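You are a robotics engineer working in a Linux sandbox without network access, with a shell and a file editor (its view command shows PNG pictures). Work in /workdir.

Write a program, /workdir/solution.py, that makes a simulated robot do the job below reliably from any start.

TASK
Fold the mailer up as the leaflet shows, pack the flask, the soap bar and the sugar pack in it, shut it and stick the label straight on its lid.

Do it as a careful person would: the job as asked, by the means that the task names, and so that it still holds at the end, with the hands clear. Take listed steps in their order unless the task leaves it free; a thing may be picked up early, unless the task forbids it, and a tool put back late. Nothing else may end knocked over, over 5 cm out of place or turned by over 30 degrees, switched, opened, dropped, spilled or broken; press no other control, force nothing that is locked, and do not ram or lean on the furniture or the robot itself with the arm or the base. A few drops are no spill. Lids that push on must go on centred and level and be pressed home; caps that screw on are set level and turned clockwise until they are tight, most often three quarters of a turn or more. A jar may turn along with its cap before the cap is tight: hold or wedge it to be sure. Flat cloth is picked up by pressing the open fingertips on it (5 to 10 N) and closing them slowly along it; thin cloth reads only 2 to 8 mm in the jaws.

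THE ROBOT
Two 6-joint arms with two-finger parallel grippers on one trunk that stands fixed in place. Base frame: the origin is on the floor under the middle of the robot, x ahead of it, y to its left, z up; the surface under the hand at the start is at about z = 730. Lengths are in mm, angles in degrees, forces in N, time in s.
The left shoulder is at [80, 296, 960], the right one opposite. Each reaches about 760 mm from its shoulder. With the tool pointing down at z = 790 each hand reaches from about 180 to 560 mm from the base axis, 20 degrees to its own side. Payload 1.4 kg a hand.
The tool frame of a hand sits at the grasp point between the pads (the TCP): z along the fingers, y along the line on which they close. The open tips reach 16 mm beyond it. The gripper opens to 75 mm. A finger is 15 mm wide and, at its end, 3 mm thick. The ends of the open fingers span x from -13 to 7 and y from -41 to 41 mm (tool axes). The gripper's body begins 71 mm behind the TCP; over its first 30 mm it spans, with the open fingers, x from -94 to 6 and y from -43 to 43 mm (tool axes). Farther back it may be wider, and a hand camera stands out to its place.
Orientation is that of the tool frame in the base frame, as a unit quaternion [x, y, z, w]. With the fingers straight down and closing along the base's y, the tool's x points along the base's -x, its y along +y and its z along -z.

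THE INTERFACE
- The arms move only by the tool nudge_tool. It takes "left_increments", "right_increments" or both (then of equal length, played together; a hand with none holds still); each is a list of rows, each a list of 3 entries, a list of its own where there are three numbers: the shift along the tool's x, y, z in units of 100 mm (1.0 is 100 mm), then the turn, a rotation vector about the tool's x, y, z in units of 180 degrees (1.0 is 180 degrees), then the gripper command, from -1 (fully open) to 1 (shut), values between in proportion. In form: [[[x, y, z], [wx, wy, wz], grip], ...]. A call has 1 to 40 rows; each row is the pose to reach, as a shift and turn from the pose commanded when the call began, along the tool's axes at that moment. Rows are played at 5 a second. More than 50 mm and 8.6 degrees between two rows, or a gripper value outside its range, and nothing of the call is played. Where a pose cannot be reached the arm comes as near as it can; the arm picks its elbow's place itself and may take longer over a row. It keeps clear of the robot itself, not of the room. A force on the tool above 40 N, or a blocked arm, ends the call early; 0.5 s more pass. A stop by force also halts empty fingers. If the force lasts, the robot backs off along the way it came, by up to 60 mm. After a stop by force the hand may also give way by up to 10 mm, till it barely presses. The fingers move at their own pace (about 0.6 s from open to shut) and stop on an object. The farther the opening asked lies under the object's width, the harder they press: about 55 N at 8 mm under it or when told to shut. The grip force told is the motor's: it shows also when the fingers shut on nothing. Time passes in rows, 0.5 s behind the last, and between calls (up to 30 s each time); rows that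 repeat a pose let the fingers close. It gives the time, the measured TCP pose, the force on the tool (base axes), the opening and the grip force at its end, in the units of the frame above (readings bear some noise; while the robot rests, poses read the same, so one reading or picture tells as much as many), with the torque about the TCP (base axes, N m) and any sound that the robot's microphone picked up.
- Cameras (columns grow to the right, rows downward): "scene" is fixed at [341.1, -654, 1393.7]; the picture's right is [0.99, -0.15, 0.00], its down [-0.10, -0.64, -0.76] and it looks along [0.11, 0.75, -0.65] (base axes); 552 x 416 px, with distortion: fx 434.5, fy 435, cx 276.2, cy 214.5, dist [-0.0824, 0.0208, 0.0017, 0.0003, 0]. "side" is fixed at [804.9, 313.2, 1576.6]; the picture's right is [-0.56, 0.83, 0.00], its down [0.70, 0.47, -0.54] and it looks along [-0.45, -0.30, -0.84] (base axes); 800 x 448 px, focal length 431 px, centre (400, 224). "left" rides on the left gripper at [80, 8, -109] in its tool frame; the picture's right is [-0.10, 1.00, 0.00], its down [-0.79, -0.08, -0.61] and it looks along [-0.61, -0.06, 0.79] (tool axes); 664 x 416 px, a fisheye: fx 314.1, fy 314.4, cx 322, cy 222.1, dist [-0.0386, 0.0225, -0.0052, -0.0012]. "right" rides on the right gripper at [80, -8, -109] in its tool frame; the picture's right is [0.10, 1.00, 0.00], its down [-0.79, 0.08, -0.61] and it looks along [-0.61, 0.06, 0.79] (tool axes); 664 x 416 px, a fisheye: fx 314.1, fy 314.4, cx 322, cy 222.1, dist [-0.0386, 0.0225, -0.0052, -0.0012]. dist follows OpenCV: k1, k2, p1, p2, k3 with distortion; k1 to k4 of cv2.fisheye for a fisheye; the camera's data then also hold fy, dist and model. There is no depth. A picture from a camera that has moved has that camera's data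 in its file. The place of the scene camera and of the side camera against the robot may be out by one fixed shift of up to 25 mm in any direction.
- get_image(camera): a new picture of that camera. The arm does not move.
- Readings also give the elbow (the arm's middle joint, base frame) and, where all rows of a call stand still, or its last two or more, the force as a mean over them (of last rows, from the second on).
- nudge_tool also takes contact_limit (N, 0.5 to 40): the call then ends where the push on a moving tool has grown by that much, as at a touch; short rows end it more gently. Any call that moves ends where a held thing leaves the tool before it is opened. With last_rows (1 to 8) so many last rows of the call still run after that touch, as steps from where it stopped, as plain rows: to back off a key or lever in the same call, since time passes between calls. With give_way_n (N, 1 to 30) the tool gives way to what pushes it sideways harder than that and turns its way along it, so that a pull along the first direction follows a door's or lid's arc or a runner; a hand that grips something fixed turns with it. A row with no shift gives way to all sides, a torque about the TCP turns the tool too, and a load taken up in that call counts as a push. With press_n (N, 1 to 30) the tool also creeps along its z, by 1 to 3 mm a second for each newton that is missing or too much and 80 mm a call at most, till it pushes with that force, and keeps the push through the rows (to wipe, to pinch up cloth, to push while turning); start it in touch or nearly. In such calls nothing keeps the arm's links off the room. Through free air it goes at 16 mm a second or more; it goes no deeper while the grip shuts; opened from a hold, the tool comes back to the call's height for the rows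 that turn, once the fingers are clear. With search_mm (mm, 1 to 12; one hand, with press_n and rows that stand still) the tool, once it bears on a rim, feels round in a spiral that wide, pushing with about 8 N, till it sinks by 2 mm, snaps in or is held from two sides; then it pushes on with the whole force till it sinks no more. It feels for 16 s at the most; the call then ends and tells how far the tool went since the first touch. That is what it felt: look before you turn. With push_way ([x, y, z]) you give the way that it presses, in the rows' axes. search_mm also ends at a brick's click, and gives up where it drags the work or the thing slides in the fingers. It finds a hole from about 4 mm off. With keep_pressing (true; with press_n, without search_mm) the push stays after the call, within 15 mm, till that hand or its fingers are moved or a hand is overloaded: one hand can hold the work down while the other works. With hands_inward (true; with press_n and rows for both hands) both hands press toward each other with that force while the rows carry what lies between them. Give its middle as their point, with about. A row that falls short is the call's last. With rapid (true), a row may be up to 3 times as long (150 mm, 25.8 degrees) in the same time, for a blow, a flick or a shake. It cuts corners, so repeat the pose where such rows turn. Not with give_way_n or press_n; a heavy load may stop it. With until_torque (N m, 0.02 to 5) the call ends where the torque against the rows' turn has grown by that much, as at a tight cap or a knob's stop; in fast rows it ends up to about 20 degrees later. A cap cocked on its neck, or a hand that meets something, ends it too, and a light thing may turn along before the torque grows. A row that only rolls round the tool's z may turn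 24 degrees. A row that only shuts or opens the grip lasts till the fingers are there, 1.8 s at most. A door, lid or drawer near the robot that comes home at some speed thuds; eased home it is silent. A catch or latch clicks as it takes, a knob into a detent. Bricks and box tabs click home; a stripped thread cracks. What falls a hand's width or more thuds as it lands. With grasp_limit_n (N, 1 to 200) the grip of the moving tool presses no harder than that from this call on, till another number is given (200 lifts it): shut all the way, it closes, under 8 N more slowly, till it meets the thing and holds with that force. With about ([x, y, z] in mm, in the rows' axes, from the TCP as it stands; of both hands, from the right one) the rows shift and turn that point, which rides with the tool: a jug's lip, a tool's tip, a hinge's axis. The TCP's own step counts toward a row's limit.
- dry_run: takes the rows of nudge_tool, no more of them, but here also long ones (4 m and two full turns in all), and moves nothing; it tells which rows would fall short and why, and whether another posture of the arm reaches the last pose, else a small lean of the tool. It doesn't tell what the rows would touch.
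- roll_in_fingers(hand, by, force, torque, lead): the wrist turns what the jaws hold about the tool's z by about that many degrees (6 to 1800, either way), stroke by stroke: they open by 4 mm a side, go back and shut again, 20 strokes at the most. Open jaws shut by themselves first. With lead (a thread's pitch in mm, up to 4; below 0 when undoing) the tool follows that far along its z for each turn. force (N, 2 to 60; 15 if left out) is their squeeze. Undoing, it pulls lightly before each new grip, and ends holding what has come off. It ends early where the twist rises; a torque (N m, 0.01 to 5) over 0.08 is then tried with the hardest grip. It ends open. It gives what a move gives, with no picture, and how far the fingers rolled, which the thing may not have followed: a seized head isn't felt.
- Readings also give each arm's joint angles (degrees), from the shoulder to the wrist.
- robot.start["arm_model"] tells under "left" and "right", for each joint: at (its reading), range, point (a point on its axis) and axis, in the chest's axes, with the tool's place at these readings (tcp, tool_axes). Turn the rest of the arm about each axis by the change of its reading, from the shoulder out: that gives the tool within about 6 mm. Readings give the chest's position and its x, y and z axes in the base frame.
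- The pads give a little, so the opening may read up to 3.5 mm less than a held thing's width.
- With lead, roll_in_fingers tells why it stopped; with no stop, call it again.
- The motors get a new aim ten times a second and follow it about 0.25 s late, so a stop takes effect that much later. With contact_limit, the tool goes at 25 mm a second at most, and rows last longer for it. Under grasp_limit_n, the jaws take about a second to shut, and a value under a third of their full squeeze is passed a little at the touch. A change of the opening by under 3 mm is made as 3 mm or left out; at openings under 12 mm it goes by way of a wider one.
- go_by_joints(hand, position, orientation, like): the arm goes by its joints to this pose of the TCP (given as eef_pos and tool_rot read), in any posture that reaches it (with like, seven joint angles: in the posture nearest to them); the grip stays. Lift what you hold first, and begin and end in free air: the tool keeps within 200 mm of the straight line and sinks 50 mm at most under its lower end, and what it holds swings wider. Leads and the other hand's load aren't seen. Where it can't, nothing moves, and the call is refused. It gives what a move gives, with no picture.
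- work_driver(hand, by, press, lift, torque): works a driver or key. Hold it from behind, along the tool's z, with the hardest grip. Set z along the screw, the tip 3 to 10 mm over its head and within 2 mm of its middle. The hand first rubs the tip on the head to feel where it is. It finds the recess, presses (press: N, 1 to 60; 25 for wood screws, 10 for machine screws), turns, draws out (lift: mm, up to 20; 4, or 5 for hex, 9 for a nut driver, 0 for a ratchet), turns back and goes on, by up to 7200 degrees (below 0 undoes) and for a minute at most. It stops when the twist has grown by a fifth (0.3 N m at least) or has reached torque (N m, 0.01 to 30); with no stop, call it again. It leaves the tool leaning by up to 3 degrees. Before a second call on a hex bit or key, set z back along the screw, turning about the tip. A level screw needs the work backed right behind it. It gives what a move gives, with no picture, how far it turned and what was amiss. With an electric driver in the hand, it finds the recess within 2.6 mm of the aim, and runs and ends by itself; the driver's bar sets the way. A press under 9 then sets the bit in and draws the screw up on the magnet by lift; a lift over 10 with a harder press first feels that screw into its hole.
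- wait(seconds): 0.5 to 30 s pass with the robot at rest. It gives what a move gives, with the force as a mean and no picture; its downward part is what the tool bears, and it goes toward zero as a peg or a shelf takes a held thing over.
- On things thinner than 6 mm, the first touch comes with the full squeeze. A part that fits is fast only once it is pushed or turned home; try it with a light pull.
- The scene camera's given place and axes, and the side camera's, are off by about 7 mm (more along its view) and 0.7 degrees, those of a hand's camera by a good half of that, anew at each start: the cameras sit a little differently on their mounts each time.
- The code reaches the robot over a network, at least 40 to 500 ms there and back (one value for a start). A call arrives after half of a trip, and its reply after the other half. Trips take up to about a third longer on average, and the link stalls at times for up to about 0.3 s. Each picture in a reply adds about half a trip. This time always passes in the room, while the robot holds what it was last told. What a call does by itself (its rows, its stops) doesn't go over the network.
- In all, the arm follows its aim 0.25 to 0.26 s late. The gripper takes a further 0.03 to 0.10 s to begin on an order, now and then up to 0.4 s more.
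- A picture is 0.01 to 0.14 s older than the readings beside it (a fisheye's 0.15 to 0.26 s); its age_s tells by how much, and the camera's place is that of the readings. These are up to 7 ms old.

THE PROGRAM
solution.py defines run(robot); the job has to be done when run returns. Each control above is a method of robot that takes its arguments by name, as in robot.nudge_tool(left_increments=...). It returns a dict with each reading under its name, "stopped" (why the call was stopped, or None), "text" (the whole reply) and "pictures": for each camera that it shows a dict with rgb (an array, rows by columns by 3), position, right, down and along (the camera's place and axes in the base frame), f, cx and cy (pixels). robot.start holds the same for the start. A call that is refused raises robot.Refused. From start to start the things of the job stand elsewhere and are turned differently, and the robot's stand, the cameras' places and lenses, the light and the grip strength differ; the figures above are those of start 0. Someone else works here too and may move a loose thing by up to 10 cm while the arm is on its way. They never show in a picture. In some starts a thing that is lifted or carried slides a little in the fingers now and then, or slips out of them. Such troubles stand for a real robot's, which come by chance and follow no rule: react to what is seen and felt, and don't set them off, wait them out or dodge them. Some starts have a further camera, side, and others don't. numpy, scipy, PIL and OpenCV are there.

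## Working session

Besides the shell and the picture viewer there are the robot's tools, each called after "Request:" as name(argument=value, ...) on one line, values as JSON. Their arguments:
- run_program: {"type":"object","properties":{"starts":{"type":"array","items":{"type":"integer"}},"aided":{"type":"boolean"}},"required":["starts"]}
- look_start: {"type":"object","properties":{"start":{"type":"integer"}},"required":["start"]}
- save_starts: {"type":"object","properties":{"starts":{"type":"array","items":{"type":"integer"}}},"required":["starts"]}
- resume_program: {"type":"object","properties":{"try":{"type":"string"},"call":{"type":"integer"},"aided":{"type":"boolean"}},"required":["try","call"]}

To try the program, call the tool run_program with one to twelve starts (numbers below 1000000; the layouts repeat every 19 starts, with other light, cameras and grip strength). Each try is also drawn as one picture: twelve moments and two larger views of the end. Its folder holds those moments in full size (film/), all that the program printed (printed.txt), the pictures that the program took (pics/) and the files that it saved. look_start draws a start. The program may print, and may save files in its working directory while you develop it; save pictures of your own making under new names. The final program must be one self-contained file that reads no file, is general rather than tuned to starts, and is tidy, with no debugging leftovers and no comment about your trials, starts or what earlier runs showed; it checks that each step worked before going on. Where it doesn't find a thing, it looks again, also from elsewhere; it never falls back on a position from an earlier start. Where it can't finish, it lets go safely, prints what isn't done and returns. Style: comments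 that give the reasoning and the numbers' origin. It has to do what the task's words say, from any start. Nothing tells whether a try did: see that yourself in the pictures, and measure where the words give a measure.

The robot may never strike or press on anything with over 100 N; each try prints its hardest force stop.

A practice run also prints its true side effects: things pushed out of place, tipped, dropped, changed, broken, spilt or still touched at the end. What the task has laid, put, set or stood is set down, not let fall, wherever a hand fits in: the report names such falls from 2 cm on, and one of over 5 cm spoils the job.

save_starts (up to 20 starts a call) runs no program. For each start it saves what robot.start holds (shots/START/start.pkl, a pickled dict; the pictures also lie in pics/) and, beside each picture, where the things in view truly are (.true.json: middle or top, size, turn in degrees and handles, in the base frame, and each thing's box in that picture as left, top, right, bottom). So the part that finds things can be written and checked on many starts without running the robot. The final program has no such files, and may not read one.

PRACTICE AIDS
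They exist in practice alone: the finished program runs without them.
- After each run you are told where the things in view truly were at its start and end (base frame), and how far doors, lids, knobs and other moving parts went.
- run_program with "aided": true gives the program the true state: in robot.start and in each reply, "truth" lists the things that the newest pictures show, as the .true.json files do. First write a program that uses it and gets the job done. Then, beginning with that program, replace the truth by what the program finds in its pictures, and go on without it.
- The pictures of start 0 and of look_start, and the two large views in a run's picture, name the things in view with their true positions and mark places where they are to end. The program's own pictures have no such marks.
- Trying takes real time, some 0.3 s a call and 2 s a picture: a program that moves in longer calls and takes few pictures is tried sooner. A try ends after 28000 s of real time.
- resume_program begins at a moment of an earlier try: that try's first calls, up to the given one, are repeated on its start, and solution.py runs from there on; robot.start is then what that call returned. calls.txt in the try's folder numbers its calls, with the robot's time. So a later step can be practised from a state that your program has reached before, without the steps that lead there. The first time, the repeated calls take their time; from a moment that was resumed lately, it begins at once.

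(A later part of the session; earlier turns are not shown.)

```bash
cd /workdir; python3 tools/lg.py 80:12 520 700 | cut -c1-170; echo;  python3 tools/lg.py 80:3 56 900 | grep -v "mailer right\|mailer left" | cut -c1-170 | sed -n 1,110p
```

```text
[521] look r 226/344  WRONG rfe91/99 lt59/54 lfe90/99 
[530] look r 242/369 off[9 1 -0] ro~42 rt~0 ri~32 WRONG rfe91/99 rt9/-2 ri33/40 lfe90/99 M339,13,732 -97 riw=40 row=36 rwt=-2
[530] right side 10 0.8
[532] look r 293/386  WRONG rfe90/99 rt5/-2 lfe91/99 
[542] look r 243/368 off[5 2 -0] ro~40 rt~45 ri~10 WRONG rfe90/99 rt49/57 ri20/14 lfe91/99 M339,14,731 -97 riw=14 row=30 rwt=57
[544] DONE 5 crease_end 7s
[544] front wall left 65 34 1
[547] look l 235/303  WRONG rfe90/99 rt51/57 lfe91/99 M339,14,732 -97 fw=80
[556] look ls 251/297 315/400  WRONG rfe90/99 lfe93/99 M365,-6,731 -99
[557] right back ear 5 90 0.2
[565] look r 103/140  ba~50 rbe~90 WRONG rfe90/99 rbe84/91 lfe93/99 M349,-10,732 -99 bw=50 rbe=91
[565] left back ear 41 90 -0.0
[567] look l 133/272  WRONG rfe90/99 rbe84/91 lfe89/99 
[576] look r 63/173  ba~85 lbe~90 WRONG li17/24 rfe90/99 lo30/24 rbe84/91 lfe89/99 M402,-8,732 -98 bw=86 lbe=87 liw=24 low=24 row=28
[576] right back ear 35 0.2
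[578] look r 62/194  WRONG li17/24 rfe90/99 lo30/24 rbe84/91 lfe89/99 lbe73/87 
[586] left side 30 -5 1
[588] look l 96/220  WRONG ro29/9 lt58/45 lo30/20 lfe89/99 lbe73/88 M402,-8,731 -98 liw=20 low=20 lwt=45 rbe=88 rfe=87 row=9
[592] ODD ['stopped in row 5 (left hand): the held thing left the tool; the comman']
[595] ODD ['stopped in row 5 (left hand): the held thing left the tool; the comman']
[607] ODD ['right hand out of reach, approached as far as the arm can: row 4 (row ']
[607] Trouble with rolling the sides over the ears: the right hand was stopped (out of reach)
[621] look ls 163/267 384/479  fr~78 ba~85 li~1 tu~-0 WRONG rfe100/82 rbe80/88 M418,-7,732 -89 fw=65 lbe=102 liw=29 low=54 lwt=14 rfe=82 row=13
[626] look rs 204/290 381/449  WRONG rfe99/82 bw=40
[626] front wall left 65 34 0.9
[638] look ls 125/349 0/452 off[21 3 -4] WRONG rfe99/82 fr63/80 M432,-13,731 -89 fw=80
[639] right back ear -5 86 0.5
[641] look r 192/311 off[8 1 0] WRONG li23/29 rfe99/82 fr63/80 
[647] look r 40/106  ba~50 rbe~86 WRONG li23/29 rfe99/82 fr63/80 rbe64/85 ba140/53 M433,-14,731 -89 bw=53 rbe=85
[647] left back ear 41 86 0.0
[647] Trouble with rolling the sides over the ears: the left hand cannot reach that far (joints [54 94 125 -140 142 -14])
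[655] look ls 187/284 315/446  fr~63 ba~140 li~1 tu~-0 WRONG li24/29 rfe98/82 fr67/80 rbe67/85 M434,-14,731 -89 bw=44
[660] look rs 177/271 310/443  WRONG li23/29 rfe98/82 fr67/80 lfe93/99 
[660] right back ear -10 90 0.3
[668] look r 41/89  ba~50 rbe~90 WRONG li23/29 rfe98/82 fr67/80 rbe77/89 ba130/53 lfe93/99 M434,-14,731 -90 bw=53 rbe=89
[668] left back ear 41 86 0.0
[668] Trouble with rolling the sides over the ears: the left hand cannot reach that far (joints [52 79 139 -124 140 -2])
[677] look ls 314/429 355/446  fr~67 ba~130 li~-0 tu~1 WRONG rfe97/82 lt20/14 rt49/56 ri20/15 M435,-14,731 -90 bw=44
[682] look rs 174/274 365/445  WRONG rfe98/82 lt20/14 rt47/56 ri22/15 
[682] right back ear -10 90 0.3
[684] look r 184/268  WRONG li24/29 lt22/14 rt47/56 ri22/15 
[690] look r 49/80  ba~50 rbe~90 WRONG li24/29 lt22/14 rt47/56 ri23/15 ba137/53 M435,-13,731 -91 bw=53
[690] left back ear 46 86 -0.0
[690] Trouble with rolling the sides over the ears: the left hand cannot reach that far (joints [52 84 136 -128 140 -4])
[690] GIVEN UP 6
[690] MARK end

[56] DONE 1 find_things 27s flas[0 0 1] soap[-2 1 2] suga[-1 1 1] labe[2 -1 0] leaf[685 -28 -88]
[59] ee place for the soap bar [473 248] 0.9
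[59] soap bar left [-3 0 0] -90 0 1
[126] left back ear panel left 86.0 -1 30 45 1.0
[139] look l 229/257  lbe~26  M326,-18,732 -87 lbe=24
[152] look l 215/249  lbe~80 WRONG lbe88/95 M326,-10,732 -86 lbe=95
[152] left back ear panel right 86.0 -1 30 45 1.0
[155] look r 208/238   
[166] look r 201/229  lbe~97 WRONG lbe97/104 M326,-9,732 -86 lbe=104
[166] left inner panel left 0 -1 0 30 0.8
[179] look l 228/276  li~13  M327,-9,732 -86 liw=12
[191] look l 224/276  li~20  liw=21
[203] look l 218/275  li~25  liw=28
[210] ODD ['stopped in row 12 (left hand): the held thing left the tool; the comma']
[216] look l 210/272  li~29 WRONG lbe97/103 M321,-6,732 -88 liw=39
[216] left inner panel left -8 -1 0 30 -0.1
[231] look l 219/289  li~62  M320,-3,732 -89 liw=62
[231] right back ear panel right -86.0 1 30 45 1.0
[242] ODD ['stopped in row 11 (right hand): the held thing left the tool; the comm']
[247] look r 224/267  rbe~26  M320,-2,732 -89 rbe=26
[262] look r 193/266  rbe~80 WRONG rbe86/95 lbe98/103 M319,-9,732 -90 rbe=95
[264] look r 192/252  WRONG lbe98/103 
[275] look r 199/255  rbe~97  M320,-10,732 -90 rbe=104
[275] right inner panel right 0 1 0 30 0.8
[287] look r 232/296  ri~13  M320,-11,732 -90 riw=14
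[299] look r 225/294  ri~21  M321,-10,732 -90 riw=22
[311] look r 225/291  ri~26  M320,-10,732 -90 riw=29
[319] ODD ['stopped in row 1 (right hand): the held thing left the tool; the comma']
[324] look r 215/292  ri~30  M315,-13,732 -88 riw=40
[324] right inner panel right -8 1 15 30 0.3
[339] look r 215/287  ri~62  M314,-16,732 -88 riw=62
[339] DONE 2 raise_ends 41s
[383] front panel right 28 -1 0 30 0.4
[395] look r 163/170  fr~13  M348,-13,732 -90 fw=15
[407] look r 160/167  fr~22  M351,-13,732 -90 fw=23
[407] front panel right 55 -1 15 38 0.8
[419] look r 165/183  fr~33  M353,-14,732 -91 fw=35
[419] front panel right 28 -1 30 45 0.8
[432] look r 151/212  fr~78  M352,-15,732 -91 fw=76
[432] front panel left 28 1 30 45 0.7
[448] look l 171/235  fr~81  M351,-15,732 -91 fw=80
[461] look l 177/235  fr~81  M350,-15,732 -91
[461] DONE 3 raise_front 20s
[461] front wall right 72 34 1
[468] left front ear 90 30 0 0.8
[474] look l 268/414  lfe~93 WRONG lfe92/99 M354,-17,732 -91 fw=83 lfe=99
[474] left side 10 1
[485] look l 298/433  lo~42 lt~0 li~32 WRONG lt7/-2 li31/40 lfe91/99 M354,-16,732 -91 liw=40 low=37 lwt=-2
[487] look l 280/345  WRONG lt12/-2 li27/40 lfe92/99 
[497] look l 291/419  lo~40 lt~45 li~10 WRONG lfe91/99 M353,-17,732 -91 liw=20 low=30 lwt=50
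[499] DONE 4 crease_end 6s
[499] front wall left 72 34 1
[502] look l 286/370  WRONG lfe92/99 fw=80
[506] right front ear 90 30 0 0.9
[512] look r 279/400  rfe~93 WRONG rfe94/99 lfe92/99 M362,-13,732 -90 rfe=99
[512] right side 10 1
[514] look r 283/428  WRONG rfe92/99 lfe92/99 
[523] look r 259/384  ro~42 rt~0 ri~32  M362,-14,732 -90 riw=39 row=38 rwt=-2
[525] look r 263/337  WRONG rt6/-2 ri30/39 rfe92/99 lfe92/99 
[535] look r 237/363  ro~40 rt~45 ri~10 WRONG ro38/32 ri10/20 lfe92/99 M361,-13,732 -90 fw=82 riw=20 row=32 rwt=49
[537] DONE 5 crease_end 6s
[540] ee place for the soap bar [494 264] 1
[540] soap bar left [-3 0 0] -90 0 1
[588] Trouble with rolling the sides over the ears: the soap bar cannot be made out
[592] look ls 264/339 406/475  fr~78 ba~-0 li~-0 tu~-0 WRONG lt44/50 lfe92/99 fw=81
[597] look rs 292/375 103/107  WRONG lbe98/103 lt45/50 lfe92/99 
[597] front wall left 65 34 1
[600] look l 210/294 off[-5 -0 0] WRONG lbe97/103 lt45/50 
[609] look ls 196/288 315/360  WRONG lbe97/103 M382,-47,732 -89
[610] right back ear 0 90 0.2
[612] look r 221/282 off[0 0 0] WRONG lt45/50 
[618] look r 45/90 off[-4 0 -0] ba~50 rbe~90 WRONG lt45/50 ba62/51 M377,-48,731 -89 bw=51 l=-2 rbe=90
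[618] left back ear 36 90 -0.0
[620] look l 125/257 off[-0 2 0] WRONG ba62/51 M377,-49,731 -89 low=29
[629] look r 82/179  ba~85 lbe~90 WRONG ba83/76 M406,-54,731 -91 bw=76 lbe=90 row=31
[629] right back ear 30 0.2
[631] look r 118/211  WRONG lbe68/90 
[639] left side 30 -5 0.8
[641] look l 117/190  WRONG ro31/13 lbe70/91 rfe98/88 rfe=88 row=13
[649] ODD ['stopped in row 9 (left hand): the held thing left the tool; the comman']
[670] right side 30 -5 0.7
[674] look r 54/149 off[-38 -27 1] WRONG ro31/15 lt80/62 li99/118 rfe98/88 ba75/82 fr80/91 M402,-55,732 -92 bw=82 fw=91 lfe=90 liw=118 low=90 lwt=62 row=15
[676] look r 0/206  WRONG ro31/15 lt80/62 li99/118 lo85/90 rfe98/88 ba75/82 fr80/91 
[679] look slr 101/319 0/192 0/184 off[-20 5 -2] WRONG ro31/15 lbe68/90 lt80/62 li106/118 lo78/90 rfe98/88 ba75/82 fr80/91 
[681] look r 0/267 off[-19 -21 8] WRONG ro31/15 lbe68/90 lt80/62 li106/118 lo82/90 rfe98/88 ba75/82 fr80/91 
[684] look slr 112/341 0/219 0/192 off[-19 3 -2] WRONG ro31/15 lbe66/90 lt79/62 li106/118 lo46/90 rfe98/88 ba75/82 fr80/91 
[688] ODD ['stopped in row 4 (right hand): the held thing left the tool; the comma']
[701] ODD ['right hand out of reach, approached as far as the arm can: row 2 (row ']
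[701] Trouble with rolling the sides over the ears: the right hand was stopped (out of reach)
[715] look ls 214/305 337/444 off[-2 -2 1] fr~80 ba~75 li~-0 tu~0 WRONG rt30/21 ri44/53 lbe62/91 lt1/46 li109/62 M412,-12,732 -93 bw=38 fw=79 liw=62 lwt=46 rbe=104 riw=53
[720] look rs 214/319 90/145  WRONG ri48/53 lbe62/91 lt3/46 li107/62 low=49
[760] Trouble with rolling the sides over the ears: the soap bar cannot be made out
[764] look ls 214/329 279/417  fr~78 ba~36 li~2 tu~1 WRONG lbe63/91 lt1/46 li109/62 rfe96/88 fr72/79 
[769] look rs 213/322 104/171  WRONG lbe64/91 lt1/46 li110/62 rfe96/88 fr72/79 
[809] Trouble with rolling the sides over the ears: the soap bar cannot be made out
[809] GIVEN UP 6
[809] MARK end
```

```bash
cd /workdir; cat > tools/calls.py <<'E'
"""calls.py RUN lo hi: fingertips in the true mailer frame (gauge-corrected) and what changed, call by call"""
import sys,re; sys.path.insert(0,'/workdir/tools')
from lib import *
run,lo,hi=sys.argv[1],int(sys.argv[2]),int(sys.argv[3]); S=states(run); TT=truths(run); b=up(bot_from(run,'end')); n0=min(S); last={}; m0=None
def short(k): return ''.join(w[0] for w in k.split()) if ' ' in k else {'lid':'lid'}.get(k,k[:2])
ref=int(sys.argv[4]) if len(sys.argv)>4 else lo
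set_state(b,S[ref][1]); G=b.tracker.M@inv(tpose(TT[ref-n0]['mailer']))
for n in range(lo,min(hi,max(S))+1):
    ang,ex,r,nm,kw=S[n]; m=TT[n-n0]['mailer']; s=''
    if nm=='nudge_tool':
        h='left' if 'left_increments' in kw else 'right'; a=b.arms[h]; set_state(b,ex); q=np.array(r[h+'_joint angles'])[a.USED]
        p=apply(inv(G@tpose(m))@a.true_pose(q,0),TIP); s=f"{h[0]} {p[0]:.0f},{p[1]:.0f},{p[2]:.0f} w{r[h+'_grip_width']:.0f}"
    M=(*m['centre'][:2],m['yaw'],m['tilt']); ch=[]
    if m0 is None or np.abs(np.subtract(M,m0)).max()>1.5: ch.append('M%d,%d,%d'%M[:3]+(f' t{M[3]}' if M[3] else '')); m0=M
    for k,v in ang.items():
        if abs(v-last.get(k,0))>=2.5: ch.append(f'{short(k)}={v:.0f}'); last[k]=v
    odd=[l[:230] for l in r['text'].split('\n') if 'out of reach' in l or 'heard' in l]
    if ch or odd or (s and os.environ.get('ALL')): print(n,s,*ch,*odd)
E
python3 tools/calls.py 80:12 557 608; python3 tools/calls.py 80:3 610 702
```

```text
557 l -369,-127,224 w35 M365,-6,-99 li=20 rfe=99 ro=29 fr=80 lt=54 rt=57 ri=14 lo=29 rbe=101 lfe=99 lbe=101
563 r 101,83,26 w2 rbe=90
564 r 98,56,35 w2 M349,-10,-99 ba=50
571 l -102,47,36 w2 M349,-12,-98 lbe=90
575 l -101,27,21 w2 M402,-8,-98 li=24 lo=23 lbe=87
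579 r 106,-14,45 w44 ro=26
581 r 102,15,7 w44 ro=0
583 r 101,12,5 w2 rfe=87 ro=9
587 l -214,-26,63 w75 li=20 lt=45 lo=20 ba=86
590 l -140,-2,54 w75 li=37 lt=62 lo=36
591 l -121,-9,54 w75 li=34 lt=58 lo=32
592 l -114,-9,59 w66 li=38 lt=16 lo=47
595 l -111,-8,58 w56 li=25 lt=8 lo=57
597 l -108,-8,59 w57 li=23
598 l -95,-8,59 w48 M404,-9,-99 li=-0 lt=-14 lo=82
599 l -85,-7,56 w52 li=6 lo=90 lbe=92
600 l -86,-6,53 w39 li=22 lbe=105
601 l -88,-5,51 w37 li=-2 ro=12 lt=20 lbe=108
602 l -91,-4,51 w36 lt=24
605 r 97,-55,29 w30 M421,-10,-88 fr=68 lt=17 lbe=102
606 r 102,-56,29 w4 M421,-6,-88 rfe=82 fr=65 lt=12 lo=97 lfe=106
607 r 102,-60,26 w4 right hand out of reach, approached as far as the arm can: row 4 (row 4: the arm would meet the robot's body; short by 7.0 mm and 1.0 degrees)
610 l -429,-55,224 w35 M382,-47,-89 ro=32 rbe=103 rt=49 ri=20 lbe=103 lt=50 li=20 lo=30 rfe=99 fr=81 lfe=99
616 r 101,85,30 w2 M383,-44,-89 rbe=90
617 r 100,51,37 w2 M377,-48,-89 ba=51
624 l -101,48,38 w2 M378,-51,-89 lbe=90
628 l -98,32,26 w2 M406,-54,-91
634 r 102,11,7 w44 ro=3
636 r 102,11,4 w2 ro=11 rfe=88
640 l -220,-12,58 w75 ba=76
643 l -140,4,51 w75 lt=61 li=36 lo=43
645 l -115,4,64 w66 lo=51
646 l -104,2,67 w57 lt=55 li=33 lo=69
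647 l -93,4,61 w48 lo=86
648 l -87,1,48 w52 lbe=93 li=51
649 l -87,2,41 w38 lt=47 li=85 lo=90 lfe=96
652 l -93,2,37 w23 lbe=89 lt=42 li=111 lfe=90
653 l -95,3,37 w17 lt=46 li=117
654 l -96,4,37 w16 ro=8
655 r 101,12,5 w2 lt=49
656 r 101,-20,27 w30 ro=15 lt=55 li=123
657 r 99,-18,27 w2 M405,-56,-92 t1
658 r 99,-22,21 w2 lt=58
659 l -99,2,38 w8 li=121
665 l -101,3,36 w30 li=101
666 l -101,4,36 w8 M403,-55,-92 lt=62 li=118
670 r 96,-57,102 w30 ba=82 fr=91
686 r 136,-35,49 w75 ro=38 rt=65 ri=39
687 r 119,-34,55 w75 ro=32 rt=56 ri=32
688 r 117,-33,55 w66 ro=37 rt=7 ri=83
691 r 113,-33,56 w64 M404,-49,-92 ro=42 rt=-7 ri=96
692 r 112,-32,55 w64 M406,-40,-92
693 r 113,-32,43 w64 ro=38 rt=11
694 r 111,-34,34 w64 ro=43 rt=25
695 r 105,-35,37 w64 M408,-39,-91 ro=55 rbe=106
696 r 102,-34,38 w64 ro=60 rbe=116 rt=21
701 r 104,-37,36 w64 right hand out of reach, approached as far as the arm can: row 2 (row 2: the arm would meet the robot's body; short by 8.0 mm and 1.0 degrees)
```

```bash
cd /workdir; for r in 54 55 56 57 58 59 60 61 62 63; do echo -n "$r: "; grep -h "^N0" runs/0${r}_start12/solution.py | tail -1 | tr '\n' ' '; grep MARK runs/0${r}_start12/log.txt | tr '\n' ' '; echo; done
```

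```text
54: N0 = 402 [421] MARK back [435] MARK rolled [437] MARK end 
55: N0 = 437 [455] MARK ridge [464] MARK held [476] MARK rolled [495] MARK end 
56: N0 = 402 [411] MARK end 
57: N0 = 402 [421] MARK back [429] MARK held [441] MARK rolled [448] MARK drawn [455] MARK end 
58: N0 = 421 [432] MARK held [447] MARK rolled [454] MARK seated [471] MARK rolled2 [478] MARK end 
59: N0 = 327 [336] MARK end 
60: N0 = 327 [357] MARK end 
61: N0 = 421 [430] MARK held [442] MARK rolled [444] MARK drawn [448] MARK end 
62: N0 = 421 [431] MARK held [443] MARK rolled [448] MARK drawn [454] MARK seated [472] MARK rolled2 [488] MARK end 
63: N0 = 488 [509] MARK end 
```

```bash
cd /workdir; wc src/*.py; ls exp tools; ls -d */ | head -30
```

```text
   122    984   7116 src/arm.py
   102    332   2546 src/base.py
   323   2073  16611 src/bot.py
    67    454   3106 src/cam.py
    65    426   3733 src/dev.py
   108    963   6663 src/find.py
   440   3233  25053 src/fold.py
   268   1069  10700 src/job.py
   119    735   5204 src/model.py
   325   2071  16753 src/pack.py
   118    731   5241 src/shape.py
   206   1323  10375 src/track.py
  2263  14394 113101 total
exp:
all.py
c1.py
common.py
e1.py
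e2.py
e3.py
e4.py
f1.py
f2.py
f3.py
f4.py
f5.py
f6.py
f7.py
f8.py
fold_v8.py
g1.py
g2.py
g3.py
h1.py
h2.py
h3.py
h4.py
h5.py
l1.py
l2.py
p1.py
p10.py
p11.py
p12.py
p13.py
p14.py
p15.py
p16.py
p17.py
p2.py
p3.py
p4.py
p5.py
p6.py
p7.py
p8.py
p9.py

tools:
an1.py
build.py
bundle.py
cal1.py
cal2.py
calls.py
carve.py
ed.py
feas.py
guard.py
guard2.py
itemset.py
lg.py
lib.py
mock.py
pics.py
show.py
sites.py
tips.py
walls.py
where.py
exp/
old/
pics/
runs/
shots/
src/
start0/
tools/
v/
```

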